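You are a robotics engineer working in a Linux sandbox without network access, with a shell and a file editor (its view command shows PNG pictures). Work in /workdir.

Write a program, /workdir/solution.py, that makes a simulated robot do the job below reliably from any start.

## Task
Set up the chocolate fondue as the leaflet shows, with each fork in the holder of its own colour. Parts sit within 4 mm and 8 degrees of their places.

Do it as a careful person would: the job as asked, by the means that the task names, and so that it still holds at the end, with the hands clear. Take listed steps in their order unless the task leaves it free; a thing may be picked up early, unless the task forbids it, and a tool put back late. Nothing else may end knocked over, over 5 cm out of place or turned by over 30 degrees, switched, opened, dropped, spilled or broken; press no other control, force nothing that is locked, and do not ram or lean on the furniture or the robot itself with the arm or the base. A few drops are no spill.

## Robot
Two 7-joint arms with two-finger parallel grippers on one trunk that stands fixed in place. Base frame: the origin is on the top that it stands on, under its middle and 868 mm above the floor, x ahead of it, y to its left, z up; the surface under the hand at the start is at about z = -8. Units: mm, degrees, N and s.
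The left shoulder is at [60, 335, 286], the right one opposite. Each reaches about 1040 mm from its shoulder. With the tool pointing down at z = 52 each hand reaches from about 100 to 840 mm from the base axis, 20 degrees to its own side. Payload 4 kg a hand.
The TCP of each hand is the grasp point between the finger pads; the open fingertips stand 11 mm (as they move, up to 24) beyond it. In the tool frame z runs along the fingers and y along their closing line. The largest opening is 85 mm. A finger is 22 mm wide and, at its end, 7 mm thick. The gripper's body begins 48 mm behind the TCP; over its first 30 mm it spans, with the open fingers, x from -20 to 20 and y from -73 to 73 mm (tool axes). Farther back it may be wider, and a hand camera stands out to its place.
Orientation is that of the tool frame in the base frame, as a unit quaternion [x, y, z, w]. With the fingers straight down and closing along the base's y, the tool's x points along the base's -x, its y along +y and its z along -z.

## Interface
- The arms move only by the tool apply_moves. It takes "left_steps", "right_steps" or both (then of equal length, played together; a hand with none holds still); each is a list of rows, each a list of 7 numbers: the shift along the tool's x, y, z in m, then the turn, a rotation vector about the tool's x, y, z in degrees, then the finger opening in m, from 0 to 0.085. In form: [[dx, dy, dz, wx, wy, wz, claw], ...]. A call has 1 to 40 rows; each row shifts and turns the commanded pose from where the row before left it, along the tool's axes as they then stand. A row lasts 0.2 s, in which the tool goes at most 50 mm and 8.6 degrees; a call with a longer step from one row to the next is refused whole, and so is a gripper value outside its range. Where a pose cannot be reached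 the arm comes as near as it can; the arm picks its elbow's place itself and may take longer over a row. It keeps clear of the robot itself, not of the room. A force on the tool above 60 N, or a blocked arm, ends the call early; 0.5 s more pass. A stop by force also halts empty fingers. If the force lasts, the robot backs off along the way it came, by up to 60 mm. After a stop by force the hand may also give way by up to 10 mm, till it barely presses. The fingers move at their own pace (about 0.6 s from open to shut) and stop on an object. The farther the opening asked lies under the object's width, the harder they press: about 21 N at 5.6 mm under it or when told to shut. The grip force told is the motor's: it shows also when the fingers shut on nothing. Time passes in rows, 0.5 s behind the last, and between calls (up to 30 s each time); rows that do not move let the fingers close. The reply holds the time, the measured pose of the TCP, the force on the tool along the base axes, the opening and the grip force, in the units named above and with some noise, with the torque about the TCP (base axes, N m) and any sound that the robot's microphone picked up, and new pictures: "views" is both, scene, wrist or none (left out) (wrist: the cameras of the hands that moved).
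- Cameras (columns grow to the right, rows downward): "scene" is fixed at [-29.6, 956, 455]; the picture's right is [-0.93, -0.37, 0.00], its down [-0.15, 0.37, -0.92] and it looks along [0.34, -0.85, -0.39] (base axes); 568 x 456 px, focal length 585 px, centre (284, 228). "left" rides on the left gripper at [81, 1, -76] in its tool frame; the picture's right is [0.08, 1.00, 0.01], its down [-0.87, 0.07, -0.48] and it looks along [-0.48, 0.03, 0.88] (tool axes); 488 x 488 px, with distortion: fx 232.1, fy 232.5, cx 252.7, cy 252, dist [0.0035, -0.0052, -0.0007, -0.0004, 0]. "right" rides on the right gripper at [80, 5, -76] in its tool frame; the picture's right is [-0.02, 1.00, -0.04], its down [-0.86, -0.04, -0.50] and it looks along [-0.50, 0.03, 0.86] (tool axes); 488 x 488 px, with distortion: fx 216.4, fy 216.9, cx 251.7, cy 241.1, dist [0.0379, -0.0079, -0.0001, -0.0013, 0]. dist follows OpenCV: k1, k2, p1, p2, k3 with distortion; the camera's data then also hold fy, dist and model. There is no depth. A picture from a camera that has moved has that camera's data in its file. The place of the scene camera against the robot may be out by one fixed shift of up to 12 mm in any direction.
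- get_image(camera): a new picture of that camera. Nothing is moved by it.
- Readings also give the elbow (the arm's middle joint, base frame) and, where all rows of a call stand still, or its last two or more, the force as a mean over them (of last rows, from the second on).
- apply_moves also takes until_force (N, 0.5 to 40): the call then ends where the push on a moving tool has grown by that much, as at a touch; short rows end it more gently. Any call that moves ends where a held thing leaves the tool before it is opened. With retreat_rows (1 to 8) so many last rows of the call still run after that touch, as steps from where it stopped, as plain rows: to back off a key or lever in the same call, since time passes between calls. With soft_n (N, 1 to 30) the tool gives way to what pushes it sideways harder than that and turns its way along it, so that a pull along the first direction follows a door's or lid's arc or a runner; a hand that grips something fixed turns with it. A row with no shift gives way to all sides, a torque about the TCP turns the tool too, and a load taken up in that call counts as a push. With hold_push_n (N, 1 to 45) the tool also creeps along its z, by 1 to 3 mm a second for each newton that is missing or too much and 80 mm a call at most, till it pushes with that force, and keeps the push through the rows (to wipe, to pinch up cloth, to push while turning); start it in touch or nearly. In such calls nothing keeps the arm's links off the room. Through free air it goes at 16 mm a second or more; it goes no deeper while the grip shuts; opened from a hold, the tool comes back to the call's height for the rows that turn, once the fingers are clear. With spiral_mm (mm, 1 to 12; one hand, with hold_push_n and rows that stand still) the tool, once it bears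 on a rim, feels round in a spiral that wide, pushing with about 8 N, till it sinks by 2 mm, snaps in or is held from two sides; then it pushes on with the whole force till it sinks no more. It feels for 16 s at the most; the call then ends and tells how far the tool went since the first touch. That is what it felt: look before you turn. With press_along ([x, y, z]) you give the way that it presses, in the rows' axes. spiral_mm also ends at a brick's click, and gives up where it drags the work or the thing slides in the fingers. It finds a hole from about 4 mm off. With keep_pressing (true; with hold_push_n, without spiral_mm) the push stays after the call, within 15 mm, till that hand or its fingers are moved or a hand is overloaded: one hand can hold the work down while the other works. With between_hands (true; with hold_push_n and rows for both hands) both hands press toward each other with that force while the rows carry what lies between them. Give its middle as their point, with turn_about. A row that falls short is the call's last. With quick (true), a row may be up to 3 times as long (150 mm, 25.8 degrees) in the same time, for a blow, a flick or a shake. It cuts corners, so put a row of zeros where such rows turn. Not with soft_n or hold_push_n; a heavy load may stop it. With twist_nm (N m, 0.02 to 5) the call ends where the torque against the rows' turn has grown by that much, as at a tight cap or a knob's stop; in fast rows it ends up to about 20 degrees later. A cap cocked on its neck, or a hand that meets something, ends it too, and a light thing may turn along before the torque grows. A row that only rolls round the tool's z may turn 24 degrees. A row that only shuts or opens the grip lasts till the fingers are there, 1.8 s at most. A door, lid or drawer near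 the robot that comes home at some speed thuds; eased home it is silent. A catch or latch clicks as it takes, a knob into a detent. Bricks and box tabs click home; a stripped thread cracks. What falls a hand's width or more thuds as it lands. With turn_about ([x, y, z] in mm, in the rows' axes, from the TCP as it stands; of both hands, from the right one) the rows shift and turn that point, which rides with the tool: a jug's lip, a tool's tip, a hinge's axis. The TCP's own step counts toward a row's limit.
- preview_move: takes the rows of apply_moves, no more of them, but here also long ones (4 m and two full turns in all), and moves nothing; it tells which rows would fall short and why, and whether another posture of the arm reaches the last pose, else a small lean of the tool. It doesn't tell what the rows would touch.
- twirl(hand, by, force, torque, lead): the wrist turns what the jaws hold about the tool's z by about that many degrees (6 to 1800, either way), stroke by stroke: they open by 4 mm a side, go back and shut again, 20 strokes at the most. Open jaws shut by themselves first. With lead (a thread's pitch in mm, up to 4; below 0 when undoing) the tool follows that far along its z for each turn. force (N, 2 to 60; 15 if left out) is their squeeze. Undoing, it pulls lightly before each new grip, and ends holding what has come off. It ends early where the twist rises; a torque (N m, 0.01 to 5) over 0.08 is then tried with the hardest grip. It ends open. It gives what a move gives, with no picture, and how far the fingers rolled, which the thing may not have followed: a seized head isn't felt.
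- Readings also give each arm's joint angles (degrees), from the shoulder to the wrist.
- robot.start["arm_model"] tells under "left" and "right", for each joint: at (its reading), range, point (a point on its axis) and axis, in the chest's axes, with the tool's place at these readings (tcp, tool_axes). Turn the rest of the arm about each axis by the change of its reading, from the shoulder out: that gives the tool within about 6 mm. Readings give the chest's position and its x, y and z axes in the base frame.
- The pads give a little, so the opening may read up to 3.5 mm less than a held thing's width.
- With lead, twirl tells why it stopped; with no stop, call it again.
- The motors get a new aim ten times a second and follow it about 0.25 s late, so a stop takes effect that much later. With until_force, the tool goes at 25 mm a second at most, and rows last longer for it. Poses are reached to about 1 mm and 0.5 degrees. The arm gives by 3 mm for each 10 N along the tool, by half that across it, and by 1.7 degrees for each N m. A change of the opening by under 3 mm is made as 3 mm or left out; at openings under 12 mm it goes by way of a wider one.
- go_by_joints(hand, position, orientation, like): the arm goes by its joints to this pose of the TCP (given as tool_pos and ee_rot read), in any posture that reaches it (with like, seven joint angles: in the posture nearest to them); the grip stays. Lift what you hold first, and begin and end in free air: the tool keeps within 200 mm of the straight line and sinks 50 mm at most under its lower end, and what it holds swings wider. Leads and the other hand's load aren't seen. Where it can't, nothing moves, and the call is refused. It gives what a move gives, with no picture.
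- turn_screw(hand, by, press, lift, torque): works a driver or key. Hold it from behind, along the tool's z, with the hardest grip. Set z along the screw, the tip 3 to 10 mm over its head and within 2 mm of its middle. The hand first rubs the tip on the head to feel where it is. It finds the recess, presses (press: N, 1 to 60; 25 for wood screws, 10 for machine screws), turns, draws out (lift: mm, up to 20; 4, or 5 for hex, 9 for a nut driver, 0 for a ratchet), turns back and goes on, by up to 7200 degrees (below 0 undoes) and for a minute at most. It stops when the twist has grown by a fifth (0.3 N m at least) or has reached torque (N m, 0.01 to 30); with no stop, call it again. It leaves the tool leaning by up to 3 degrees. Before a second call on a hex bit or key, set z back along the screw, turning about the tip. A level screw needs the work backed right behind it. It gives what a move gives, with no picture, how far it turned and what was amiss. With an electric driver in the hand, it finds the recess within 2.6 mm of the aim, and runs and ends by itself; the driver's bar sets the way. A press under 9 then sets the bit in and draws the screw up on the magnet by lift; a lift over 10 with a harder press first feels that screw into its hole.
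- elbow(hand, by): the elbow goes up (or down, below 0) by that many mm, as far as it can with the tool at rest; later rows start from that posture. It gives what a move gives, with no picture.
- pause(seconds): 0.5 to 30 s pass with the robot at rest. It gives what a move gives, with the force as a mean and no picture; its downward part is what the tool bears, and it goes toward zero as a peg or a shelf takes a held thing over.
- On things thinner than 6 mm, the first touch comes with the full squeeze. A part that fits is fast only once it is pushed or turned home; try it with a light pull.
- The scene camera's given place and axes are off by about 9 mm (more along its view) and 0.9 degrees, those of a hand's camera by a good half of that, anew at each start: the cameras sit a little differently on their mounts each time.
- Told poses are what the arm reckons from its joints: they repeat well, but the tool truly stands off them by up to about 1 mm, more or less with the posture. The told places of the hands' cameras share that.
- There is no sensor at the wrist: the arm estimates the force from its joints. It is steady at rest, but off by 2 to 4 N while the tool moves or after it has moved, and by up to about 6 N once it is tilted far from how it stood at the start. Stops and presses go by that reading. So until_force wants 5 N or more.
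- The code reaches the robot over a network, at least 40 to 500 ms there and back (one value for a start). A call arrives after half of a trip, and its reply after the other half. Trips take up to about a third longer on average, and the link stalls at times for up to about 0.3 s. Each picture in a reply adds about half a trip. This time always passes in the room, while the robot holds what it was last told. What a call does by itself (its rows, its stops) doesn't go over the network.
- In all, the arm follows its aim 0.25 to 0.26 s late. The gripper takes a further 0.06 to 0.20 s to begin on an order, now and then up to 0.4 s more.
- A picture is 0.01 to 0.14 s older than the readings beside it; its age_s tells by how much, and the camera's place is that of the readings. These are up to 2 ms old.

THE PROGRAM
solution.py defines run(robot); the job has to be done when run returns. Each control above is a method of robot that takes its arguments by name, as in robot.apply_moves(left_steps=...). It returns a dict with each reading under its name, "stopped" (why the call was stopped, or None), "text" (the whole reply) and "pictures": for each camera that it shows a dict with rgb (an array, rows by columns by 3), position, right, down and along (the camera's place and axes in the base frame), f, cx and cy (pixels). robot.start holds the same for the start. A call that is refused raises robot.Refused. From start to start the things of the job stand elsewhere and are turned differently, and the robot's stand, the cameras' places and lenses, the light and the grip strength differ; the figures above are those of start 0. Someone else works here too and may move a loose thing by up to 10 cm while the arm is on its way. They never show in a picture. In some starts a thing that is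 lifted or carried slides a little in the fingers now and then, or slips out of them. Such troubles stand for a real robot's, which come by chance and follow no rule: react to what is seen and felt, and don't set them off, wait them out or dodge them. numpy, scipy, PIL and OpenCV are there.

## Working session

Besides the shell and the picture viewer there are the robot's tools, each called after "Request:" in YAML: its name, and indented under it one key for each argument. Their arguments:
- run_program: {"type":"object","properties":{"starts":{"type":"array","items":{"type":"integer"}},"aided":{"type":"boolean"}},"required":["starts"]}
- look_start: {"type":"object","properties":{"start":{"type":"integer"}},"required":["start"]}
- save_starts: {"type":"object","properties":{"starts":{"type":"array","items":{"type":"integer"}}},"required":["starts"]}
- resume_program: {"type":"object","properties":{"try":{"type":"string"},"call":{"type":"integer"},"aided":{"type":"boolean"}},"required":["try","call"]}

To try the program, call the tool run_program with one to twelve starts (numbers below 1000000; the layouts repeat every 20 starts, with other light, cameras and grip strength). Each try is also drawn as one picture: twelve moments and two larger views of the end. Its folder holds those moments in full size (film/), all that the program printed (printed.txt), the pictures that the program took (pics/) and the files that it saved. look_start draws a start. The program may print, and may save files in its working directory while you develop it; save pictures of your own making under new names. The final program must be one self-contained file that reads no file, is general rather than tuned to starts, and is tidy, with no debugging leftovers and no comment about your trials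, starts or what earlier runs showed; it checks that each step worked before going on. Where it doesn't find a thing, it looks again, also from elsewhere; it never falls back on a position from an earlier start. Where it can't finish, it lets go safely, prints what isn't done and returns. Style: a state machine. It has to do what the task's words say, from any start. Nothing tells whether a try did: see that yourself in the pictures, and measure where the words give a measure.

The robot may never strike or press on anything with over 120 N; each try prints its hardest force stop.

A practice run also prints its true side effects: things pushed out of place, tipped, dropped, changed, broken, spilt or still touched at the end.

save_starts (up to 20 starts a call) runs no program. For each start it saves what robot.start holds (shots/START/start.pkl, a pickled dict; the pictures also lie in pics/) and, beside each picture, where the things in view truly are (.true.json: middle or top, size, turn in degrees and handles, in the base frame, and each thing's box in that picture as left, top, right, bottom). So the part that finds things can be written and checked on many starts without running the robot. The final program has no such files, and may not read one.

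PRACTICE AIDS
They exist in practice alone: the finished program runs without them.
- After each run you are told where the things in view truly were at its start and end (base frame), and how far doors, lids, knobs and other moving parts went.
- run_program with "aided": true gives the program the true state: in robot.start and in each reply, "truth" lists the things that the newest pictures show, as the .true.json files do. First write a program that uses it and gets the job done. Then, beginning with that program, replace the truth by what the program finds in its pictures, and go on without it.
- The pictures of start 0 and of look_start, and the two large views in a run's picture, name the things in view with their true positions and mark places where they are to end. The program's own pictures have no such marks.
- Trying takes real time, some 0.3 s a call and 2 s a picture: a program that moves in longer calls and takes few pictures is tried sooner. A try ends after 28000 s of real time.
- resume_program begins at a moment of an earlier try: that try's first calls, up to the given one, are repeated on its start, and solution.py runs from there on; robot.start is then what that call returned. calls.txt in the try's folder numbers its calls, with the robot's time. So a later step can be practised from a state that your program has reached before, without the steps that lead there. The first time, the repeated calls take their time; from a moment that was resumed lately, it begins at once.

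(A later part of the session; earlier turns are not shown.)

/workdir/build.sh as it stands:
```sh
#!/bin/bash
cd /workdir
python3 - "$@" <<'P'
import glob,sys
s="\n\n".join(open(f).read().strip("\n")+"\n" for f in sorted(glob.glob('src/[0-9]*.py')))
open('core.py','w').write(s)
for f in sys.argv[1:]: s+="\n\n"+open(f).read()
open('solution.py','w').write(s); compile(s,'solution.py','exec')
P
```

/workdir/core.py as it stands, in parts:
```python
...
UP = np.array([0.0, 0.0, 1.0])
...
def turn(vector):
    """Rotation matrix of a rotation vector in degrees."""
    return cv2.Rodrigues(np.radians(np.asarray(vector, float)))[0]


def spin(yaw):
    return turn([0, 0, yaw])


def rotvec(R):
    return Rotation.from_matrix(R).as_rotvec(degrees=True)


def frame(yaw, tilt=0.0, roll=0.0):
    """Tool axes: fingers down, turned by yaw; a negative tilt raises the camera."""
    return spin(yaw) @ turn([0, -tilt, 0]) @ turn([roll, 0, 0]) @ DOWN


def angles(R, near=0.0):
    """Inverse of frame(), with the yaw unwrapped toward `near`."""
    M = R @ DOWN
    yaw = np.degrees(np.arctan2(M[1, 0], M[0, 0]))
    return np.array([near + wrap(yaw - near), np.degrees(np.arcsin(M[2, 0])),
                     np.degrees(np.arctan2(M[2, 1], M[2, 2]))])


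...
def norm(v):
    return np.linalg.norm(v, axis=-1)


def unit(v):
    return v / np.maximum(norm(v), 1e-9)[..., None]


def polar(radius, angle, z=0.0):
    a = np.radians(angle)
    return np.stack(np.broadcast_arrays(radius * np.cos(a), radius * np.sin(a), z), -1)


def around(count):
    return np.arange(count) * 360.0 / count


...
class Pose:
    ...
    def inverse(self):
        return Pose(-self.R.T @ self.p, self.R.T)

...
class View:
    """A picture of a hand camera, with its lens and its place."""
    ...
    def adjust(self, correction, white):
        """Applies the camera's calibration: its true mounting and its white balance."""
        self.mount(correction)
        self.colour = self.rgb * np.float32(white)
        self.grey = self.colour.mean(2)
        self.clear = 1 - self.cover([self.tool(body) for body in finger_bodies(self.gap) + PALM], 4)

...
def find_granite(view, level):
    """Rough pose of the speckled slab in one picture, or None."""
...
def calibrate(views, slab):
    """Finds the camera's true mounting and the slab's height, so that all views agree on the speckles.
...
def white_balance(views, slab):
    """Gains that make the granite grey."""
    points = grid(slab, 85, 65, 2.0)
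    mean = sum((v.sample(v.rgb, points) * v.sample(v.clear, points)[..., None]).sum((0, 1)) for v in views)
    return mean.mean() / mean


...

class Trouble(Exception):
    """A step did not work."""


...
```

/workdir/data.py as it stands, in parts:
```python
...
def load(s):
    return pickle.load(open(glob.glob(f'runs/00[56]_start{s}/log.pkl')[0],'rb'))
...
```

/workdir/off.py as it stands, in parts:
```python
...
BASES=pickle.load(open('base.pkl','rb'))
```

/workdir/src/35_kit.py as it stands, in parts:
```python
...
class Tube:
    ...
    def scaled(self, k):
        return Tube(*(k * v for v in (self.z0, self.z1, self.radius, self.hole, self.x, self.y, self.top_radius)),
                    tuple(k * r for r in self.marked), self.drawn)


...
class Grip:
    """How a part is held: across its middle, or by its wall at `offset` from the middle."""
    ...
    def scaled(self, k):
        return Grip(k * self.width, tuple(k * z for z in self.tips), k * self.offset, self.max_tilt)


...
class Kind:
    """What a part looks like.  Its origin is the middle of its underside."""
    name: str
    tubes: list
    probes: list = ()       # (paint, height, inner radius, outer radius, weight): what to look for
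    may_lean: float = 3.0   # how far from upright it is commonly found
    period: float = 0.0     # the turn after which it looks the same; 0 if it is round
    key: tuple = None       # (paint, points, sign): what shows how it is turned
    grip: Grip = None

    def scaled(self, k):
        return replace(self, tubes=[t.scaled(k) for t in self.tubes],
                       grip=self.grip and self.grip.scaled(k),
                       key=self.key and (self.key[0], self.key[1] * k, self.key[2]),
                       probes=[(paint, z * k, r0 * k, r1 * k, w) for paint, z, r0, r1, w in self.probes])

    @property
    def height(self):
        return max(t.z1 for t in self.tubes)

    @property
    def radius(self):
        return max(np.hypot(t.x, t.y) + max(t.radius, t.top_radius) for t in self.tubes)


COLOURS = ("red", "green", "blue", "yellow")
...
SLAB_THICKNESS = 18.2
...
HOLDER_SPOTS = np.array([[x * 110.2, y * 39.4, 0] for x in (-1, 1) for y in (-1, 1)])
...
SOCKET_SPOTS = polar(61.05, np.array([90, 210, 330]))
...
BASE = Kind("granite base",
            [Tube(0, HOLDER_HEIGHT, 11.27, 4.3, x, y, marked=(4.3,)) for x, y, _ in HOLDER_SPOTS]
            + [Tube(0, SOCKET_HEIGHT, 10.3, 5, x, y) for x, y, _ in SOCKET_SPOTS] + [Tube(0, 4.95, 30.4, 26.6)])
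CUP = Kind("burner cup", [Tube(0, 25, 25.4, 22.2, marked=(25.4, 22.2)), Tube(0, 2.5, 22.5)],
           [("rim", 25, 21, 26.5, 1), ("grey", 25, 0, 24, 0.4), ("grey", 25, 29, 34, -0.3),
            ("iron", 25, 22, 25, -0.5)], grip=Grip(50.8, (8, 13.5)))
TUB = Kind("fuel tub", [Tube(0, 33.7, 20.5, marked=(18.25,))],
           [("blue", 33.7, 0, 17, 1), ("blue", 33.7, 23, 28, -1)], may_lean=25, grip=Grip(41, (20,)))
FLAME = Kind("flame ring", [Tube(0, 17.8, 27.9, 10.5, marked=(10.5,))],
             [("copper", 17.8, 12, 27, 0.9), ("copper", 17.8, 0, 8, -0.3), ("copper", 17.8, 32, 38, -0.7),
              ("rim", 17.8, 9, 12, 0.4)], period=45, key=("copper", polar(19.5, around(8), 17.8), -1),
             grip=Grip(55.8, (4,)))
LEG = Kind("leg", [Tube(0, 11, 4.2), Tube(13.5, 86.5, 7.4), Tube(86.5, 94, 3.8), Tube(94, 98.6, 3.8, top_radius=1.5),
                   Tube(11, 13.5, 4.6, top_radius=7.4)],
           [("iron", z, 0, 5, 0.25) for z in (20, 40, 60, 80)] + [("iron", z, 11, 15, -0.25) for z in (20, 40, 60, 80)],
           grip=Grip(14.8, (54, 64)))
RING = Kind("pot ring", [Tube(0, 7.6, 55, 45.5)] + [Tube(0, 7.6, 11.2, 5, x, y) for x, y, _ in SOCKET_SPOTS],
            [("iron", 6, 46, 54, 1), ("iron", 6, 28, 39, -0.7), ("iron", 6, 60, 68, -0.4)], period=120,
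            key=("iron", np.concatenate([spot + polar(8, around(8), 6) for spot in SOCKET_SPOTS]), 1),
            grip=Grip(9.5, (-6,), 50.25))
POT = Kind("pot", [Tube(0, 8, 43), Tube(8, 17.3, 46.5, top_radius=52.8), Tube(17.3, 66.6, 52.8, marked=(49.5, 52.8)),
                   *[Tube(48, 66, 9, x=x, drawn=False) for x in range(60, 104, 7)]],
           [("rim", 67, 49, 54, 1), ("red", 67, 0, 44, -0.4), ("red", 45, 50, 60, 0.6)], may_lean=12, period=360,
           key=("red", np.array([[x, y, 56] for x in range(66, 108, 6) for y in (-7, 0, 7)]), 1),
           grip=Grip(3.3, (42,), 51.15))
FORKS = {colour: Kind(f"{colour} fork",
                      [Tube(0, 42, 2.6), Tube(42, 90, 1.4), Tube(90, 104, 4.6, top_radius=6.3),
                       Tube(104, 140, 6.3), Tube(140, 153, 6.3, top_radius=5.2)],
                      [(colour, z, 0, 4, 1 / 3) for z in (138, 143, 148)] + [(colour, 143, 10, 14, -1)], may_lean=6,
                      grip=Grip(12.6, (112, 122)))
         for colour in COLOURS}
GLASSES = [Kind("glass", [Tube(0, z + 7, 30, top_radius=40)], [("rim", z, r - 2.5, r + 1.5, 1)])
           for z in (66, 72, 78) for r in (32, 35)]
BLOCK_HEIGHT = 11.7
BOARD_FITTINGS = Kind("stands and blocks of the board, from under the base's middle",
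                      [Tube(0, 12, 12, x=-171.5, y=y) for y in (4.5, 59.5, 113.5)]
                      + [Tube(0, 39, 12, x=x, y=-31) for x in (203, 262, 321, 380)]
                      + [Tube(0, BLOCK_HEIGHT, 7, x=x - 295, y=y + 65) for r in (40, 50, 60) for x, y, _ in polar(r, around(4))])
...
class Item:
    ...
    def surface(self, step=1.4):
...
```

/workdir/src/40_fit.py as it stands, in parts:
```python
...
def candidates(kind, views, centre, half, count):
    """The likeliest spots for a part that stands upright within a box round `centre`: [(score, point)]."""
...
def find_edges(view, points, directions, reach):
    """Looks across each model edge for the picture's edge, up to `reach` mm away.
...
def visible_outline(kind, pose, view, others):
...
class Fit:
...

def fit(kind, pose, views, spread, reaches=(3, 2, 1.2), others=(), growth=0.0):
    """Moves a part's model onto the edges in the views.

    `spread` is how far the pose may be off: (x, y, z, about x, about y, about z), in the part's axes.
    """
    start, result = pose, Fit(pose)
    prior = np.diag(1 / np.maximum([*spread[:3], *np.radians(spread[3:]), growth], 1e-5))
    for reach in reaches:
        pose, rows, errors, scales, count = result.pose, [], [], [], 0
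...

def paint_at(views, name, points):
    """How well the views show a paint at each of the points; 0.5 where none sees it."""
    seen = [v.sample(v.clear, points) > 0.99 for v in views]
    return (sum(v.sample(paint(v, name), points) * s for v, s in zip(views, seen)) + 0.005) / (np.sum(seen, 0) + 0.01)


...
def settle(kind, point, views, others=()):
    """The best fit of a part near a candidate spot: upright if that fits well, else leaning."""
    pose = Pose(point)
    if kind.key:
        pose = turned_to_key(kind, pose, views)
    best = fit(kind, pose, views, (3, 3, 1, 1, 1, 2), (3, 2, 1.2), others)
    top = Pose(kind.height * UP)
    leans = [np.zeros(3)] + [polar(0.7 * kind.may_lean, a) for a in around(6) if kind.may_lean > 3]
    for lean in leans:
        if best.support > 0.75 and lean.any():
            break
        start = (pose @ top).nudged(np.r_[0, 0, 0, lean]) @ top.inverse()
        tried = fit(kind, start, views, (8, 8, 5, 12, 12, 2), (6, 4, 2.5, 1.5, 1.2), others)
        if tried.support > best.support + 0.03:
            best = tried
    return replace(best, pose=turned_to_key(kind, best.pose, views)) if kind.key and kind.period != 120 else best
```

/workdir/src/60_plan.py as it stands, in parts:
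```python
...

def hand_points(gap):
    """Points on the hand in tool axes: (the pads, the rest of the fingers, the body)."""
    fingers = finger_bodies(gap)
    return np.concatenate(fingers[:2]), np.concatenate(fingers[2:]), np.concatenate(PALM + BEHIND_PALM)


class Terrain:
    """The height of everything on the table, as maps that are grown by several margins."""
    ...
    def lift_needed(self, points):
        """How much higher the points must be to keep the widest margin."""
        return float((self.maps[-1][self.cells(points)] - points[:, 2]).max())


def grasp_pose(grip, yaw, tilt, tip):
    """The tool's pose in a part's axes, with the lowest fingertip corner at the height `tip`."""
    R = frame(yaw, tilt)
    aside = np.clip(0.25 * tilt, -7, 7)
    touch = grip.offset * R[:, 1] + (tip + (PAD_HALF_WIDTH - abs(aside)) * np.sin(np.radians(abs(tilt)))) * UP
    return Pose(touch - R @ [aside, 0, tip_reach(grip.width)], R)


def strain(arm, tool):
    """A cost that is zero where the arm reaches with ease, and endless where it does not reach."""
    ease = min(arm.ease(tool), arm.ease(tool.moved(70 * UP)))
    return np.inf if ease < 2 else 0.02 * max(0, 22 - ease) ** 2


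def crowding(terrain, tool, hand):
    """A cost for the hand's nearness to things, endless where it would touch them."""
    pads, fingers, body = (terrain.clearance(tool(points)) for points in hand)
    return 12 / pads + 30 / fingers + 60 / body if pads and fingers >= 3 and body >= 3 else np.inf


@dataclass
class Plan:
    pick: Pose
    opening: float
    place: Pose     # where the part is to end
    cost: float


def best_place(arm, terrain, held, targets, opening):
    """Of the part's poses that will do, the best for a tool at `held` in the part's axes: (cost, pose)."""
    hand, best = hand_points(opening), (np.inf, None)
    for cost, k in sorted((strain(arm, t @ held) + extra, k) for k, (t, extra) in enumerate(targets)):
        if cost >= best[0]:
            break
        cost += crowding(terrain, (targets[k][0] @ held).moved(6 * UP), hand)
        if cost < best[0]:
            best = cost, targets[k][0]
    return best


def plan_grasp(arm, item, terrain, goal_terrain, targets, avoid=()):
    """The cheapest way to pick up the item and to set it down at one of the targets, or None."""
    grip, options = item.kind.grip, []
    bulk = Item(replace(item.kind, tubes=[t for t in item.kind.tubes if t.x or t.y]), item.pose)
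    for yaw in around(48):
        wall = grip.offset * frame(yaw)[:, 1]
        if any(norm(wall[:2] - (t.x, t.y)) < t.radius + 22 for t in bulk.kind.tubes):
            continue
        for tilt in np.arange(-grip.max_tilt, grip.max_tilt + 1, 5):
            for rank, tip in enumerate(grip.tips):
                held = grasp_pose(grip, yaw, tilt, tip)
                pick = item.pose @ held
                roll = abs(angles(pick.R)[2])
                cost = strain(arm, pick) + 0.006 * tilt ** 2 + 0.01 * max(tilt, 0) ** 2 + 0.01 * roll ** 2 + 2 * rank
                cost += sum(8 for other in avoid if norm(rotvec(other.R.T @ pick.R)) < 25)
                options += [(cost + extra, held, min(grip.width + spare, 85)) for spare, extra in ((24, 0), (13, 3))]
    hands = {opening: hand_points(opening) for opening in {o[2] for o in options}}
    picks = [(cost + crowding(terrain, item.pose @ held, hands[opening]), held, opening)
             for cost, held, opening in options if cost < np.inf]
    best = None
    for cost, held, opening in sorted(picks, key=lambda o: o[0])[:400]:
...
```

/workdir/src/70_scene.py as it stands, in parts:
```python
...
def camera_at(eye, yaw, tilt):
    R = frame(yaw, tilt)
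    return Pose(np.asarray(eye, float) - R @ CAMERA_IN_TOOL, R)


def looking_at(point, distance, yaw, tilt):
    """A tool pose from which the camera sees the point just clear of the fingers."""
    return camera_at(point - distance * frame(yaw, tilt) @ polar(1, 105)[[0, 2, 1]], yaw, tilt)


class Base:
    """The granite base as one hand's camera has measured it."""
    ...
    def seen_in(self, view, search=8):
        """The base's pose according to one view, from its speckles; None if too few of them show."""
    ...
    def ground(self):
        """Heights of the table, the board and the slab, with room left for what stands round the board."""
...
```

View /workdir/v/a.png

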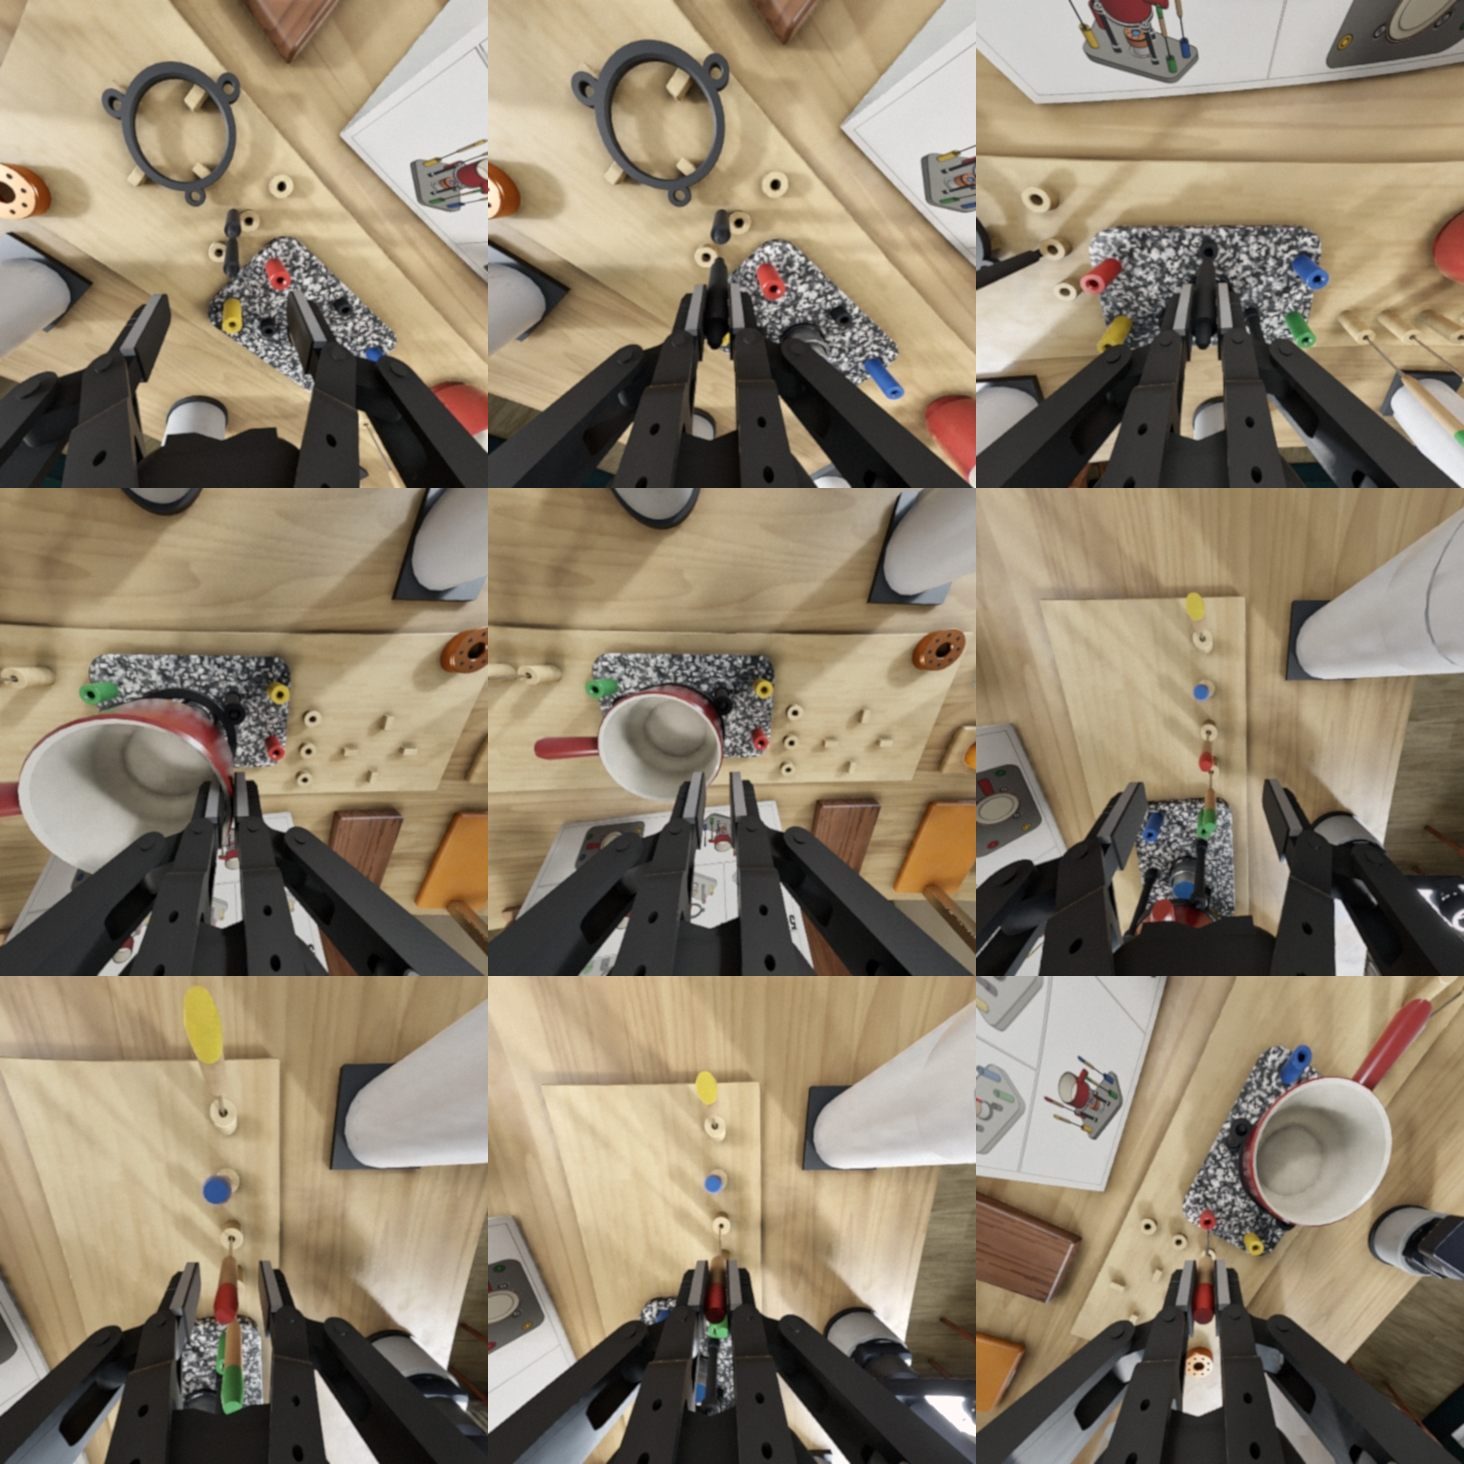

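```bash
cd /workdir && cp -r src src_v1 && cat > src/50_arm.py <<'P'
# ---------------------------------------------------------------- the arms

class Trouble(Exception):
    """A step did not work."""


def pose_of(stance):
    """The pose of a stance: x, y, z, yaw, tilt and roll, where the yaw counts whole turns of the wrist too."""
    return Pose(stance[:3], frame(*stance[3:]))


def sweep(stances, speed=30.0, rate=7.0):
    """Poses along straight lines through the stances, at most `speed` mm and `rate` degrees apart."""
    poses = []
    for a, b in zip(stances, stances[1:]):
        count = int(np.ceil(max(norm(b[:3] - a[:3]) / speed, np.abs(b[3:] - a[3:]).sum() / rate)))
        poses += [pose_of(a + (b - a) * (k + 1) / count) for k in range(count)]
    return poses


class Arm:
    UPPER_ARM, FOREARM, WRIST = 421.0, 314.5, 310.0
    CORNERS = np.array([[0, 75, -50], [0, -75, -50], [100, 0, -95], [82, 0, -155], [-60, 0, -100],
                        [46, 0, -310], [-46, 0, -310], [0, 46, -310], [0, -46, -310]])

    def __init__(self, link, name):
        self.link, self.name = link, name
        self.side = 1 if name == "left" else -1
        self.shoulder = np.array([60.0, 335.0 * self.side, 286.0])
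        self.opening = 85.0
        self.mounting, self.white = np.zeros(6), np.ones(3)

    def reading(self, key):
        return np.array(self.link.reply[f"{self.name}_{key}"], float)

    @property
    def tool(self):
        return Pose(self.reading("tool_pos"), Rotation.from_quat(self.reading("ee_rot")).as_matrix())

    @property
    def gap(self):
        return float(self.reading("finger_gap"))

    @property
    def stance(self):
        return self.stance_at(self.tool, self.reading("joint angles")[6])

    def stance_at(self, tool, wrist_roll=0.0):
        return np.r_[tool.p, angles(tool.R, self.bearing(tool) - 180 - self.side * wrist_roll)]

    def bearing(self, tool):
        wrist = tool.p - self.WRIST * tool.axis - self.shoulder
        return np.degrees(np.arctan2(wrist[1], wrist[0]))

    def ease(self, tool):
        """How far the arm is from its joint limits and from the other arm's column, roughly in degrees."""
        wrist = tool.p - self.WRIST * tool.axis - self.shoulder
        out, span = np.hypot(*wrist[:2]), norm(wrist)
        bend = (span ** 2 - self.UPPER_ARM ** 2 - self.FOREARM ** 2) / (2 * self.UPPER_ARM * self.FOREARM)
        if abs(bend) >= 1 or out < 110:
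            return -90.0
        bend = np.arccos(bend)
        slope = np.arctan2(wrist[2], out) - np.arctan2(self.UPPER_ARM * np.sin(bend),
                                                       self.UPPER_ARM * np.cos(bend) + self.FOREARM)
        bearing = self.bearing(tool)
        forearm = polar(np.cos(slope), bearing, np.sin(slope))
        hinge = unit(np.cross(forearm, tool.axis))
        pitch, twist, roll = np.degrees(np.arccos(np.clip(
            [forearm @ tool.axis, hinge @ polar(1, bearing + 90), -hinge @ tool.R[:, 1]], -1, 1)))
        bend = np.degrees(bend)
        room = norm(tool(self.CORNERS)[:, :2] - self.shoulder[:2] * (1, -1)).min() - 90
        return min(2 * (145 - bend), bend - 20, 117 - pitch, pitch - 12, 80 - twist, 0.6 * (172 - roll), 0.7 * room)

    def rows(self, poses):
        steps = [a.inverse() @ b for a, b in zip([self.tool] + poses, poses)]
        return {f"{self.name}_steps": np.array([[*s.p / 1000, *rotvec(s.R), self.opening / 1000] for s in steps]).tolist()}

    def can_follow(self, stances):
        """Asks the robot whether the arm could go through the stances, without moving it."""
        poses = sweep([self.stance] + stances, 400, 60)
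        return "fall short" not in self.link.ask("preview_move", **self.rows(poses))["text"]

    def follow(self, poses, still=1, views="none", **options):
        """Runs the tool through the poses.  Returns why the robot stopped early, or None."""
        poses = poses + [poses[-1] if poses else self.tool] * still
        while poses:
            batch, poses = poses[:40], poses[40:]
            reply = self.link.call("apply_moves", **self.rows(batch), views="none" if poses else views, **options)
            if reply["stopped"]:
                return reply["stopped"]
            if not options and (norm(self.tool.p - batch[-1].p) > 8 or norm(rotvec(self.tool.R.T @ batch[-1].R)) > 3):
                raise Trouble(f"the {self.name} arm did not get where it was sent")
        return None

    def travel(self, stances, **options):
        """A move through free air."""
        stopped = self.follow(sweep([self.stance] + stances), **options)
        if stopped:
            raise Trouble(stopped)

    def move(self, goal, speed, **options):
        """A straight move to a pose nearby.  Returns why it stopped early, or None."""
        start = self.stance
        return self.follow(sweep([start, np.r_[goal.p, angles(goal.R, start[3])]], speed), **options)

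    def feel_to(self, goal, speed):
        """Moves toward the goal till something is in the way.  Returns how far short of it the tool is."""
        for _ in range(4):
            before = self.tool.p
            if not self.move(goal, speed, until_force=TOUCH) or norm(self.tool.p - before) < 2:
                break
        return norm(self.tool.p - goal.p)

    def align(self, goal):
        """Takes out what error a move has left."""
        for _ in range(3):
            if norm((self.tool.p - goal.p)[:2]) > 0.6:
                self.move(goal, 5)

    def set_fingers(self, opening):
        self.opening = float(np.clip(opening, 0, 85))
        self.follow([], still=2)

    def unwind(self, tool):
        """Goes to a pose in free air with the elbow upright."""
        bearing = self.bearing(tool)
        like = [-self.side * bearing, 15, 0, 85, 0, 80, self.side * (bearing - 180 - self.stance_at(tool)[3])]
        self.link.call("go_by_joints", hand=self.name, position=tool.p.tolist(), like=[float(a) for a in like],
                       orientation=Rotation.from_matrix(tool.R).as_quat().tolist())

    def look(self):
        self.follow([], views="wrist")
        if self.name not in self.link.reply["pictures"]:
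            raise Trouble(f"the {self.name} camera gave no picture")
        view = View(self.link.reply["pictures"][self.name], self.tool, self.gap)
        view.adjust(self.mounting, self.white)
        return view


class Link:
    """The robot and its newest readings."""

    def __init__(self, robot):
        self.robot, self.reply = robot, robot.start

    def ask(self, control, **arguments):
        try:
            return getattr(self.robot, control)(**arguments)
        except self.robot.Refused as refusal:
            raise Trouble(f"the robot refused {control}: {refusal}") from None

    def call(self, control, **arguments):
        self.reply = self.ask(control, **arguments)
        return self.reply
P
python3 - <<'P'
import re
p='/workdir/src/50_arm.py'; s=open(p).read()
s=s.replace('''class Trouble(Exception):''','''TOUCH = 7.0


class Trouble(Exception):''',1)
open(p,'w').write(s)

p='/workdir/src/60_plan.py'; s=open(p).read()
s=s[:s.index('@dataclass\nclass Plan')]+'''@dataclass
class Plan:
    """How one arm takes an item to its place."""
    cost: float
    arm: Arm
    item: Item
    held: Pose      # the tool, in the part's axes
    opening: float
    place: Pose     # where the part is to end


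def best_place(arm, terrain, held, targets, opening):
    """Of the part's poses that will do, the best for a tool at `held` in the part's axes: (cost, pose)."""
    hand, best = hand_points(opening), (np.inf, None)
    for cost, k in sorted((strain(arm, target @ held), k) for k, target in enumerate(targets)):
        if cost >= best[0]:
            break
        cost += crowding(terrain, (targets[k] @ held).moved(6 * UP), hand)
        if cost < best[0]:
            best = cost, targets[k]
    return best


def plan_grasps(arm, item, terrain, targets, failed):
    """Some cheap and different ways to pick the item up and to set it down at one of the targets."""
    grip, options = item.kind.grip, []
    for yaw in around(48):
        wall = grip.offset * frame(yaw)[:, 1]
        if any((t.x or t.y) and norm(wall[:2] - (t.x, t.y)) < t.radius + 22 for t in item.kind.tubes):
            continue
        for tilt in np.arange(-grip.max_tilt, grip.max_tilt + 1, 5):
            for rank, tip in enumerate(grip.tips):
                held = grasp_pose(grip, yaw, tilt, tip)
                pick = item.pose @ held
                roll = abs(angles(pick.R)[2])
                cost = strain(arm, pick) + 0.006 * tilt ** 2 + 0.01 * max(tilt, 0) ** 2 + 0.01 * roll ** 2 + 2 * rank
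                cost += sum(8 for other in failed if norm(rotvec(other.R.T @ pick.R)) < 25)
                options += [(cost + extra, held, min(grip.width + spare, 85)) for spare, extra in ((24, 0), (13, 3))]
    hands = {opening: hand_points(opening) for opening in {o[2] for o in options}}
    picks = [(cost + crowding(terrain, item.pose @ held, hands[opening]), held, opening)
             for cost, held, opening in options if cost < np.inf]
    plans = []
    for cost, held, opening in sorted(picks, key=lambda o: o[0]):
        if cost == np.inf or len(plans) == 12:
            break
        if all(norm(rotvec(plan.held.R.T @ held.R)) > 12 for plan in plans):
            more, target = best_place(arm, terrain, held, targets, grip.width + RELEASE_PLAY)
            if target:
                plans.append(Plan(cost + more, arm, item, held, opening, target))
    return plans


def route(arm, terrain, start, goal, body, floor):
    """Stances that take the tool up, across and down to the goal, with all of `body` above the floor."""
    def crossing(via):
        level = max(start[2], goal[2])
        stances = [np.r_[s[:2], level, s[3:]] for s in (start, via, goal)]
        poses = [pose_of(stances[0])] + sweep(stances, 25)
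        lift = max(0, *(max(terrain.lift_needed(pose(body)), floor - pose(body)[:, 2].min()) for pose in poses))
        ease = min(arm.ease(pose.moved(lift * UP)) for pose in poses)
        return lift + 30 * max(0, 6 - ease) + 0.3 * (via[0] - middle[0]), [s + np.r_[lift * UP, 0, 0, 0] for s in stances]

    middle = (start + goal) / 2
    vias = [middle]
    if min(arm.ease(pose) for pose in [pose_of(start)] + sweep([start, goal], 25)) < 10:
        vias += [np.r_[middle[:3] + (ahead, 0, 0), start[3:] + share * (goal[3:] - start[3:])]
                 for ahead in (50, 110) for share in (0, 0.5, 1)]
    return min(map(crossing, vias), key=lambda way: way[0])[1] + [goal]
'''
s=s.replace('''def hand_points(gap):''','''RELEASE_PLAY = 12.0


def hand_points(gap):''',1)
open(p,'w').write(s)

p='/workdir/src/40_fit.py'; s=open(p).read()
a=s.index('def fit(kind'); b=s.index('def paint_at')
s=s[:a]+'''def fit(kind, pose, views, spread, reaches=(3, 2, 1.2), others=(), growth=0.0, pivot=None):
    """Moves a part's model onto the edges in the views.

    `spread` is how far the pose may be off: (x, y, z, about x, about y, about z), in the axes of
    `pivot`, or else in the part's own.
    """
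    pivot, result, drift = pivot or pose, Fit(pose), np.zeros(7)
    on_pivot = pivot.inverse() @ pose
    prior = np.diag(1 / np.maximum([*spread[:3], *np.radians(spread[3:]), growth], 1e-5))
    for reach in reaches:
        rows, errors, scales, count = [], [], [], 0
        for view in views:
            points, directions = visible_outline(kind.scaled(result.growth), result.pose, view, others)
            count += len(points)
            if len(points):
                normals, found = find_edges(view, points, directions, reach)
                points, normals = points[found], normals[found]
                arm = points - pivot(drift[:3])
                rows.append(np.column_stack([normals @ pivot.R, np.cross(arm, normals) @ pivot.R, (arm * normals).sum(1)]))
                errors.append(((points - view.pose.p) * normals).sum(1))
                scales.append(0.2 + 0.3 * norm(points - view.pose.p) / view.focal[0])
        if not count:
            return Fit(pose)
        rows, errors, scales = map(np.concatenate, (rows, errors, scales))
        x = np.zeros(7)
        for loose in np.geomspace(max(reach / 0.5, 1), 1, 6):
            weight = 0.5 / scales / np.sqrt(1 + ((errors + rows @ x) / (scales * loose)) ** 2)
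            x = np.linalg.lstsq(np.vstack([rows * weight[:, None], prior]),
                                -np.concatenate([errors * weight, prior @ drift]), rcond=None)[0]
        drift += x
        support = (np.abs(errors + rows @ x) < 1.6 * scales).sum() / count
        result = Fit(pivot @ Pose(drift[:3].copy(), turn(np.degrees(drift[3:6]))) @ on_pivot, support, count, 1 + drift[6])
    return result


'''+s[b:]
s=s.replace("    if kind.key:\n        pose = turned_to_key","    if kind.period:\n        pose = turned_to_key")
s=s.replace("if kind.key and kind.period != 120 else best","if kind.period not in (0, 120) else best")
s+='''

def convincing(kind, found, views):
    """Whether a fit shows that the part is really there."""
    if kind.key and kind.key[2] > 0 and paint_at(views, kind.key[0], found.pose(kind.key[1])).mean() < 0.4:
        return False
    return found.support >= kind.least_support
'''
open(p,'w').write(s)

p='/workdir/src/35_kit.py'; s=open(p).read()
s=s.replace("    key: tuple = None       # (paint, points, sign): what shows how it is turned\n","    key: tuple = None       # (paint, points, sign): where it shows a paint, or lacks it\n")
s=s.replace("    grip: Grip = None\n","    grip: Grip = None\n    least_support: float = 0.55\n")
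s=s.replace("Grip(41, (20,))","Grip(41, (23.5,))").replace("Grip(9.5, (-6,), 50.25)","Grip(11.2, (-6,), 49.6)").replace("Grip(3.3, (42,), 51.15)","Grip(6.6, (42,), 49.6)")
s=s.replace("           grip=Grip(14.8, (54, 64)))","           key=(\"iron\", np.outer((30, 45, 60, 75), UP), 1), grip=Grip(14.8, (54, 64)))")
s=s.replace("                      grip=Grip(12.6, (112, 122)))","                      key=(colour, np.outer((138, 143, 148), UP), 1), grip=Grip(12.6, (112, 122)), least_support=0.42)")
s=s.replace("grip=Grip(6.6, (42,), 49.6))","grip=Grip(6.6, (42,), 49.6), least_support=0.45)")
open(p,'w').write(s)
P
cat > src/80_task.py <<'P'
# ---------------------------------------------------------------- the job

@dataclass
class Step:
    """One part to be put in its place."""
    name: str
    kind: Kind
    spot: np.ndarray        # where its origin ends, in the base's axes at the nominal size
    entry: float            # how far above that it first meets its seat
    placed: Item = None
    failed: list = field(default_factory=list)      # tool poses at which picking it up went wrong


def leaflet_steps(base):
    steps = [("burner cup", CUP, 0 * UP, 5), ("fuel tub", TUB, 3 * UP, 23), ("flame ring", FLAME, 22 * UP, 15)]
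    steps += [(f"leg {k + 1}", LEG, spot, 15) for k, spot in enumerate(SOCKET_SPOTS[[2, 0, 1]])]
    steps += [("pot ring", RING, 86.5 * UP, 13), ("pot", POT, 80 * UP, 14)]
    steps += [(f"{c} fork", FORKS[c], base.holders[c], 39) for c in sorted(COLOURS, key=lambda c: base.holders[c][0])]
    return [Step(name, kind.scaled(base.size), spot * base.size, entry * base.size) for name, kind, spot, entry in steps]


class Fondue:
    """The state machine.  Each state does one thing, checks it, and returns the next state."""
    MOST_SETBACKS = 25
    ZONES = {"left": 330.0, "middle": 0.0, "right": -300.0}     # along the board, from the base

    def __init__(self, robot):
        self.link = Link(robot)
        self.arms = {name: Arm(self.link, name) for name in ("left", "right")}
        self.arm = None         # the arm at work; the other one is parked
        self.slab = None        # rough pose of the granite
        self.bases = {}         # the base as each hand's camera has measured it
        self.steps, self.loose, self.glass = [], [], []
        self.step = self.plan = self.target = None
        self.in_hand = None     # pose of the carried part in tool axes
        self.setbacks = 0

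    def run(self):
        state = self.find_base
        while state:
            try:
                state = state()
            except Trouble as trouble:
                print(f"{self.step.name if self.step else 'looking round'}: {trouble}")
                self.setbacks += 1
                if state == self.finish:
                    break
                state = self.recover if self.setbacks < self.MOST_SETBACKS else self.finish
        left_over = [step.name for step in self.steps if not step.placed] if self.steps else ["everything"]
        print("Not done: " + ", ".join(left_over) if left_over else "The fondue is set up.")

    # -- getting about

    @property
    def base(self):
        return self.bases.get(self.arm.name) or self.bases["left"]

    def things(self):
        base = self.base
        fittings = Item(BOARD_FITTINGS.scaled(base.size), base.pose.moved(-SLAB_THICKNESS * base.size * UP))
        return [Item(BASE.scaled(base.size), base.pose), fittings, *self.glass, *self.loose,
                *(step.placed for step in self.steps if step.placed)]

    def terrain(self, without=None):
        return Terrain(self.base.ground(), [thing for thing in self.things() if thing is not without])

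    def way(self, terrain, start, goal, load=None):
        """A route that stays above every loose part which someone could have pushed into it."""
        line = np.linspace(start[:2], goal[:2], 20)
        tops = [item.top for item in self.loose if norm(line - item.pose.p[:2]).min() < 220]
        body = np.concatenate([*hand_points(85)] + ([load.surface(5)] if load else []))
        return route(self.arm, terrain, start, goal, body, max(tops, default=0) + 12)

    def rise(self, level=230.0):
        arm = self.arm
        if arm.tool.p[2] < level:
            arm.travel([np.r_[arm.tool.p[:2], level, arm.stance[3:]]])

    def fly(self, goal):
        arm = self.arm
        if self.bases:
            arm.travel(self.way(self.terrain(), arm.stance, arm.stance_at(goal)), still=2)
        else:
            arm.travel([arm.stance_at(goal)], still=2)

    def look_from(self, goal):
        self.fly(goal)
        return self.arm.look()

    def park(self):
        side = self.arm.side
        self.arm.unwind(Pose(np.array([150, 800, 420.0]), frame(-100)) if side > 0
                        else Pose(np.array([330, -620, 370.0]), frame(-170)))

    def stand_by(self):
        """Brings the working arm into an easy posture high over its side of the board."""
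        side = self.arm.side
        tool = Pose(np.array([340, 130 + 230 * side, 370.0]), frame(-165 if side > 0 else -140))
        if self.arm.tool.p[2] < 360:
            self.fly(tool)
        self.arm.unwind(tool)

    def take_over(self, arm):
        if arm is not self.arm:
            self.stand_by()
            self.park()
            self.arm = arm
            self.stand_by()
        elif abs(arm.reading("joint angles")[2]) > 60:
            self.stand_by()

    # -- looking

    def confirm(self, item, views, spread=(2, 2, 0.5, 1, 1, 2)):
        """Fits an item to the views.  Returns whether it is where it was, or None if they do not tell."""
        others = [thing for thing in self.things() if thing is not item]
        found = fit(item.kind, item.pose, views, spread, others=others)
        if found.count < 30:
            return None
        return found.pose if convincing(item.kind, found, views) else False

    def missing(self):
        """The kinds of the parts that are still needed and whose place is not known."""
        kinds = [step.kind for step in self.steps if not step.placed]
        for item in self.loose:
            kinds.pop([kind.name for kind in kinds].index(item.kind.name))
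        return kinds

    def scan(self, zone, again):
        """Looks at one zone of the board from several sides and brings the list of loose parts up to date."""
        middle = self.base.pose.p[1] + self.ZONES[zone]
        if zone != "middle":
            self.take_over(self.arms[zone])
        height, yaw = (280 if zone == "left" else 330) + 25 * again, -90 - 25 * again
        spots = [(380, -120), (250, -120), (250, 10), (380, 10), (380, 140), (250, 140)]
        views = [self.look_from(camera_at([x + 25 * again, middle + y, height], yaw, -10)) for x, y in spots]
        centre = np.array([320, middle, self.base.board_level])
        for item in [i for i in self.loose if abs(i.pose.p[1] - middle) < 200]:
            if self.confirm(item, views) is False:
                self.loose.remove(item)
        for kind in self.missing():
            self.identify(kind, views, centre)
        if zone == "left":
            self.glass = [find_glass(views, self.base)]

    def identify(self, kind, views, centre):
        """Adds a part of this kind to the loose ones, if the views show one that is not yet known."""
        levels = [0, BLOCK_HEIGHT * self.base.size] if kind.name == RING.name else [0]
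        spots = [spot for level in levels for spot in candidates(kind, views, centre + level * UP, (200, 200), 4)]
        known = self.loose + [step.placed for step in self.steps if step.placed]
        for score, point in sorted(spots, key=lambda spot: -spot[0]):
            if score > 0.3 and all(norm(item.pose.p - point) > 12 for item in known):
                found = settle(kind, point, views, self.things())
                if convincing(kind, found, views) and all(norm(i.pose.p - found.pose.p) > 10 for i in known):
                    self.loose.append(Item(kind, found.pose))
                    return

    def holding(self):
        return abs(self.arm.gap - self.step.kind.grip.width) < 3.5

    def check_hold(self, view):
        """Makes sure that the part is still in the fingers, and measures how it sits there now."""
        if not self.holding():
            raise Trouble("it slipped out of the fingers")
        kind, tool = self.step.kind, view.tool
        spread = (2, 1, 2, 2, 3, 2) if kind.grip.offset else (1.5, 0.3, 1.5, 0.4, 2, 0.4)
        found = fit(kind, tool @ self.in_hand, [view], spread, pivot=tool)
        if convincing(kind, found, [view]):
            self.in_hand = tool.inverse() @ found.pose

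    # -- states

    def find_base(self):
        for self.arm in (self.arms["right"], self.arms["left"]):
            self.rise(360)
            self.park()
        self.stand_by()
        for x, y in ((290, 60), (330, -60), (350, 200), (420, 60)):
            self.slab = find_granite(self.look_from(camera_at([x, y, 380], -110, -15)), 22.0)
            if self.slab:
                return self.measure_base
        raise Trouble("the granite base is not in sight")

    def measure_base(self):
        """Calibrates the working arm's camera on the granite, and measures the base with it."""
        arm = self.arm
        first = (-95 if arm.side > 0 else 5) - 5 * (self.setbacks % 3)
        orbit = [(330, 0, -10), (200, 0, 25), (215, -45, -22), (150, -90, 0), (240, -135, -15), (200, -180, 25)]
        stations = [looking_at(self.slab.p, distance, first + yaw, tilt) for distance, yaw, tilt in orbit]
        stations += [camera_at(self.slab.p + (x, y * arm.side, 270), yaw, -5)
                     for x, y, yaw in ((60, 170, -150 + 30 * arm.side), (0, -110, -125 - 15 * arm.side))]
        views = [self.look_from(station) for station in stations]
        views = views[3:] + views[:3]
        result = calibrate(views, self.slab)
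        if result is None:
            raise Trouble("the views of the granite do not agree")
        arm.mounting, own, level = result
        slab = Pose(np.array([*self.slab.p[:2], level]), self.slab.R)
        arm.white = white_balance(views, slab)
        for view, extra in zip(views, own):
            view.adjust(arm.mounting + extra, arm.white)
        base = self.bases[arm.name] = Base(views, slab)
        self.slab, self.steps = base.pose, self.steps or leaflet_steps(base)
        return self.survey

    def survey(self):
        self.scan(self.arm.name, 0)
        if len(self.bases) < 2:
            self.take_over(self.arms["right"])
            return self.measure_base
        return self.choose

    def search(self):
        """Looks for the parts whose place is not known, first where the hand is."""
        offset = self.arm.tool.p[1] - self.base.pose.p[1]
        for again in (0, 1):
            for zone in sorted(self.ZONES, key=lambda zone: abs(self.ZONES[zone] - offset)):
                self.scan(zone, again)
                if not self.missing():
                    return self.choose
        if all(item.kind.name != self.step.kind.name for item in self.loose):
            print(f"{self.step.name}: not found")
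            return self.finish
        return self.choose

    def choose(self):
        """Takes the next step of the leaflet, and plans which arm does it and how."""
        self.step = step = next((step for step in self.steps if not step.placed), None)
        if step is None:
            return self.finish
        items = [item for item in self.loose if item.kind.name == step.kind.name]
        if not items:
            return self.search
        plans = []
        for item in items:
            terrain = self.terrain(without=item)
            for name, arm in self.arms.items():
                targets = [self.bases[name].pose @ Pose(step.spot, spin(yaw))
                           for yaw in np.arange(0, 360, step.kind.period or 15)]
                plans += plan_grasps(arm, item, terrain, targets, step.failed)
        best = min(plans, key=lambda plan: plan.cost + 4 * (plan.arm is not self.arm), default=None)
        for self.plan in sorted(plans, key=lambda plan: (plan.arm is not best.arm, plan.cost)):
            self.take_over(self.plan.arm)
            if self.arm.can_follow(self.rehearsal()):
                return self.approach
        raise Trouble("neither hand can get at it")

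    def hover(self):
        """The stance over the planned grasp from which the part is looked at."""
        pick = self.plan.item.pose @ self.plan.held
        return self.arm.stance_at(pick.moved(self.terrain().lift_needed(pick(np.concatenate(hand_points(70)))) * UP))

    def rehearsal(self):
        """The stances of the whole planned step."""
        arm, plan, terrain = self.arm, self.plan, self.terrain(without=self.plan.item)
        pick, place = (arm.stance_at(pose @ plan.held) for pose in (plan.item.pose, plan.place))
        return (self.way(terrain, arm.stance, self.hover()) + [pick]
                + self.way(terrain, pick, place, Item(self.step.kind, plan.held.inverse())))

    def approach(self):
        """Goes over the part, and checks that it and its neighbours are still where they were."""
        arm, item = self.arm, self.plan.item
        arm.opening = 70
        hover = self.hover()
        arm.travel(self.way(self.terrain(), arm.stance, hover)[:-1], still=2)
        views = [arm.look()]
        moved = [other for other in self.loose if norm(other.pose.p - item.pose.p) < 220
                 and self.confirm(other, views) is False]
        if not moved:
            if arm.tool.p[2] > hover[2] + 10 and arm.feel_to(pose_of(hover), 10) > 3:
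                raise Trouble("something is in the way")
            pose = self.confirm(item, views + [arm.look()])
            if pose:
                item.pose = pose
                return self.grasp
        self.loose = [other for other in self.loose if other not in moved or [item]]
        raise Trouble(f"the {(moved or [item])[0].kind.name} is not where it was")

    def grasp(self):
        arm, item = self.arm, self.plan.item
        pick = item.pose @ self.plan.held
        self.step.failed.append(pick)
        arm.set_fingers(self.plan.opening)
        if arm.feel_to(pick, 5) > 3:
            raise Trouble("the fingers met something on the way down")
        arm.align(pick)
        self.loose.remove(item)
        arm.set_fingers(0)
        if not self.holding():
            raise Trouble(f"the fingers shut to {arm.gap:.1f} mm")
        self.step.failed.pop()
        self.in_hand = arm.tool.inverse() @ item.pose
        self.check_hold(arm.look())
        return self.lift

    def lift(self):
        arm = self.arm
        stopped = arm.move(arm.tool.moved(50 * UP), 8)
        self.check_hold(arm.look())
        if stopped:
            raise Trouble(stopped)
        return self.carry

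    def carry(self):
        """Takes the part over its place, and looks once more at the base."""
        arm, base = self.arm, self.base
        goal = self.plan.place.moved((self.step.entry + 25) * UP) @ self.in_hand.inverse()
        arm.travel(self.way(self.terrain(), arm.stance, arm.stance_at(goal), Item(self.step.kind, self.in_hand)), still=2)
        view = arm.look()
        self.check_hold(view)
        self.target = (base.seen_in(view) or base.pose) @ base.pose.inverse() @ self.plan.place
        return self.seat

    def seat(self):
        """Lowers the part into its place by touch."""
        arm, step = self.arm, self.step
        final = self.target @ self.in_hand.inverse()
        mouth = final.moved((step.entry + 5) * UP)
        arm.feel_to(mouth, 10)
        arm.align(mouth)
        arm.feel_to(final.moved(-5 * UP), 2)
        if arm.tool.p[2] - final.p[2] > 3 and self.holding() and not step.kind.grip.offset:
            arm.follow([], still=3, hold_push_n=9, spiral_mm=5, press_along=(-UP @ arm.tool.R).tolist())
        self.check_hold(arm.look())
        if arm.tool.p[2] - final.p[2] > 3:
            raise Trouble("it did not go all the way in")
        return self.release

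    def release(self):
        arm, step = self.arm, self.step
        step.placed = Item(step.kind, self.plan.place)
        arm.set_fingers(step.kind.grip.width + RELEASE_PLAY)
        self.in_hand = None
        arm.move(arm.tool.moved((step.placed.top - arm.tool.p[2] + 50) * UP), 10)
        return self.verify

    def verify(self):
        arm, step = self.arm, self.step
        arm.set_fingers(70)
        pose = self.confirm(step.placed, [arm.look()], (2, 2, 2, 2, 2, 3))
        if pose is None or pose and norm(pose.p - self.plan.place.p) < 3.5 and pose.lean < 6:
            return self.choose
        step.placed = None
        raise Trouble("it does not sit in its place")

    def recover(self):
        """After trouble: goes on with the part if it is still held, else backs off and looks round."""
        if len(self.bases) < 2:
            return self.measure_base if self.bases else self.find_base
        arm = self.arm
        if self.in_hand and self.holding():
            arm.move(arm.tool.moved(25 * UP), 8)
            return self.carry
        self.in_hand = None
        arm.set_fingers(max(arm.opening, arm.gap + 8))
        self.rise()
        return self.search

    def finish(self):
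        """Sets down what is still held, and takes the hand away."""
        arm = self.arm
        if self.in_hand and self.holding():
            home = self.plan.item.pose @ self.in_hand.inverse()
            arm.travel(self.way(self.terrain(), arm.stance, arm.stance_at(home.moved(45 * UP)),
                                Item(self.step.kind, self.in_hand)))
            arm.feel_to(home.moved(-3 * UP), 3)
            arm.set_fingers(self.plan.opening)
        self.rise()
        self.stand_by()
        self.park()
        return None


def run(robot):
    Fondue(robot).run()
P
python3 - <<'P'
p='/workdir/src/80_task.py'; s=open(p).read()
s=s.replace("if other not in moved or [item]]","if other not in (moved or [item])]")
open(p,'w').write(s)
p='/workdir/src/35_kit.py'; s=open(p).read()
s=s.replace('''@dataclass
class Item:
    """A thing in the room."""
    kind: Kind
    pose: Pose
''','''@dataclass(eq=False)
class Item:
    """A thing in the room."""
    kind: Kind
    pose: Pose

    @property
    def top(self):
        return self.surface(5)[:, 2].max()
''')
open(p,'w').write(s)
p='/workdir/src/70_scene.py'; s=open(p).read()
s+='''

def find_glass(views, base):
    """The drinking glass that stands beyond the board's left end."""
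    beyond = base.pose(np.array([-520, 0, -SLAB_THICKNESS * base.size]))
    (_, point), kind = max(((candidates(kind, views, beyond, (160, 70), 1)[0], kind) for kind in GLASSES),
                           key=lambda found: found[0][0])
    return Item(kind, Pose(point))
'''
open(p,'w').write(s)
P
cat > dev.py <<'P'
# ======================= DEV TAIL =======================
import pickle as _pk, time as _tm, traceback as _tb
_LOG=[]; _TXT=[]; _ST={'state':'', 'step':'','quiet':0}
def _f(v,d=1): return '['+' '.join(f'{x:.{d}f}' for x in np.ravel(v))+']'
def _n(*a): _TXT.append(' '.join(str(x) for x in a))
def _ps(p): return f'{_f(p.p)} lean {p.lean:.1f} yaw {p.yaw:.1f}'
_NM=lambda st:{'burner cup':'cup','fuel tub':'fuel','pot':'chocolate pot'}.get(st,st.replace('fork','dip').rstrip(' 123'))
_print=print
def print(*a): _n('PRINT',*a); _print(*[str(x)[:110] for x in a])
_ask=Link.ask
def _logged(self,control,**a):
    r=_ask(self,control,**a); h=a.get('hand') or ('left' if 'left_steps' in a else 'right'); _ST['n']=_ST.get('n',0)+1
    if control=='preview_move':
        if 'fall short' in r['text']: _n('  preview',r['text'][:170])
        return r
    e={k:v for k,v in r.items() if k!='pictures'}; e['pictures']={}; e['n']=_ST['n']
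    for c,p in (r.get('pictures') or {}).items():
        if c==h or c=='scene': e['pictures'][c]=dict(p)
    job=_ST['job']; e['in_hand']=job.in_hand and (job.in_hand.p,job.in_hand.R)
    _LOG.append((_ST['step'],_ST['state'],h,e))
    if _ST['state'] not in('find_base','measure_base','survey','search') or r['stopped'] or 'out of reach' in r['text']:
        R=Rotation.from_quat(r[h+'_ee_rot']).as_matrix()
        _n(f"  #{_ST['n']} {h[0]} {control[:2]} {len(a.get(h+'_steps',[]))}",*[k[:5] for k in a if k not in(h+'_steps','views','hand','position','like','orientation')],'p',_f(r[h+'_tool_pos']),'a',_f(angles(R,-150)),'F',_f(r[h+'_contact_force']),'gap',r[h+'_finger_gap'],'j',_f(r[h+'_joint angles'],0),'STOP '+str(r['stopped'])[:90] if r['stopped'] else '', 'PIC' if e['pictures'] else '')
        known=('t:','left_','right_','chest','left joints','right joints')
        for l in r['text'].split('\n'):
            if l.strip() and not l.startswith(known) and l.strip()!=str(r['stopped']): _n('     TEXT',l[:200])
        nm=_NM(_ST['step'])
        if e['pictures']:
            for t in r.get('truth') or []:
                if nm and nm in t['name'] and 'centre' in t and (nm!='leg' or norm(np.array(t['centre'][:2])-r[h+'_tool_pos'][:2])<35): _n('     TRUE',t['name'],t['centre'],'z',t.get('foot_top_z'),'tilt',t.get('tilt'),'yaw',t.get('yaw'))
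    return r
Link.ask=_logged
def _wrap(name):
    f=getattr(Fondue,name)
    def g(self,*a,**k):
        _ST['state']=name; _ST['step']=getattr(getattr(self,'step',None),'name',''); _n('==',_ST['step'],name,f"t={self.link.reply['t']}")
        out=f(self,*a,**k)
        if name=='measure_base':
            b=self.bases.get(self.arm.name); b and _n('  base',_ps(b.pose),round(b.size,4),_f(self.arm.mounting,2))
        if name in('survey','search'):
            for i in self.loose: _n('  loose',i.kind.name,_ps(i.pose))
        if name=='choose' and out==self.approach: P=self.plan; _n('  plan',self.step.name,P.arm.name,_f(angles((P.item.pose@P.held).R,-150),0),'held',_f(angles(P.held.R),0),'open',round(P.opening),'cost',round(P.cost,1),'place',_ps(P.place))
        if name in('seat',) and self.in_hand: _n('  part rel target',_ps(self.target.inverse()@self.arm.tool@self.in_hand))
        return out
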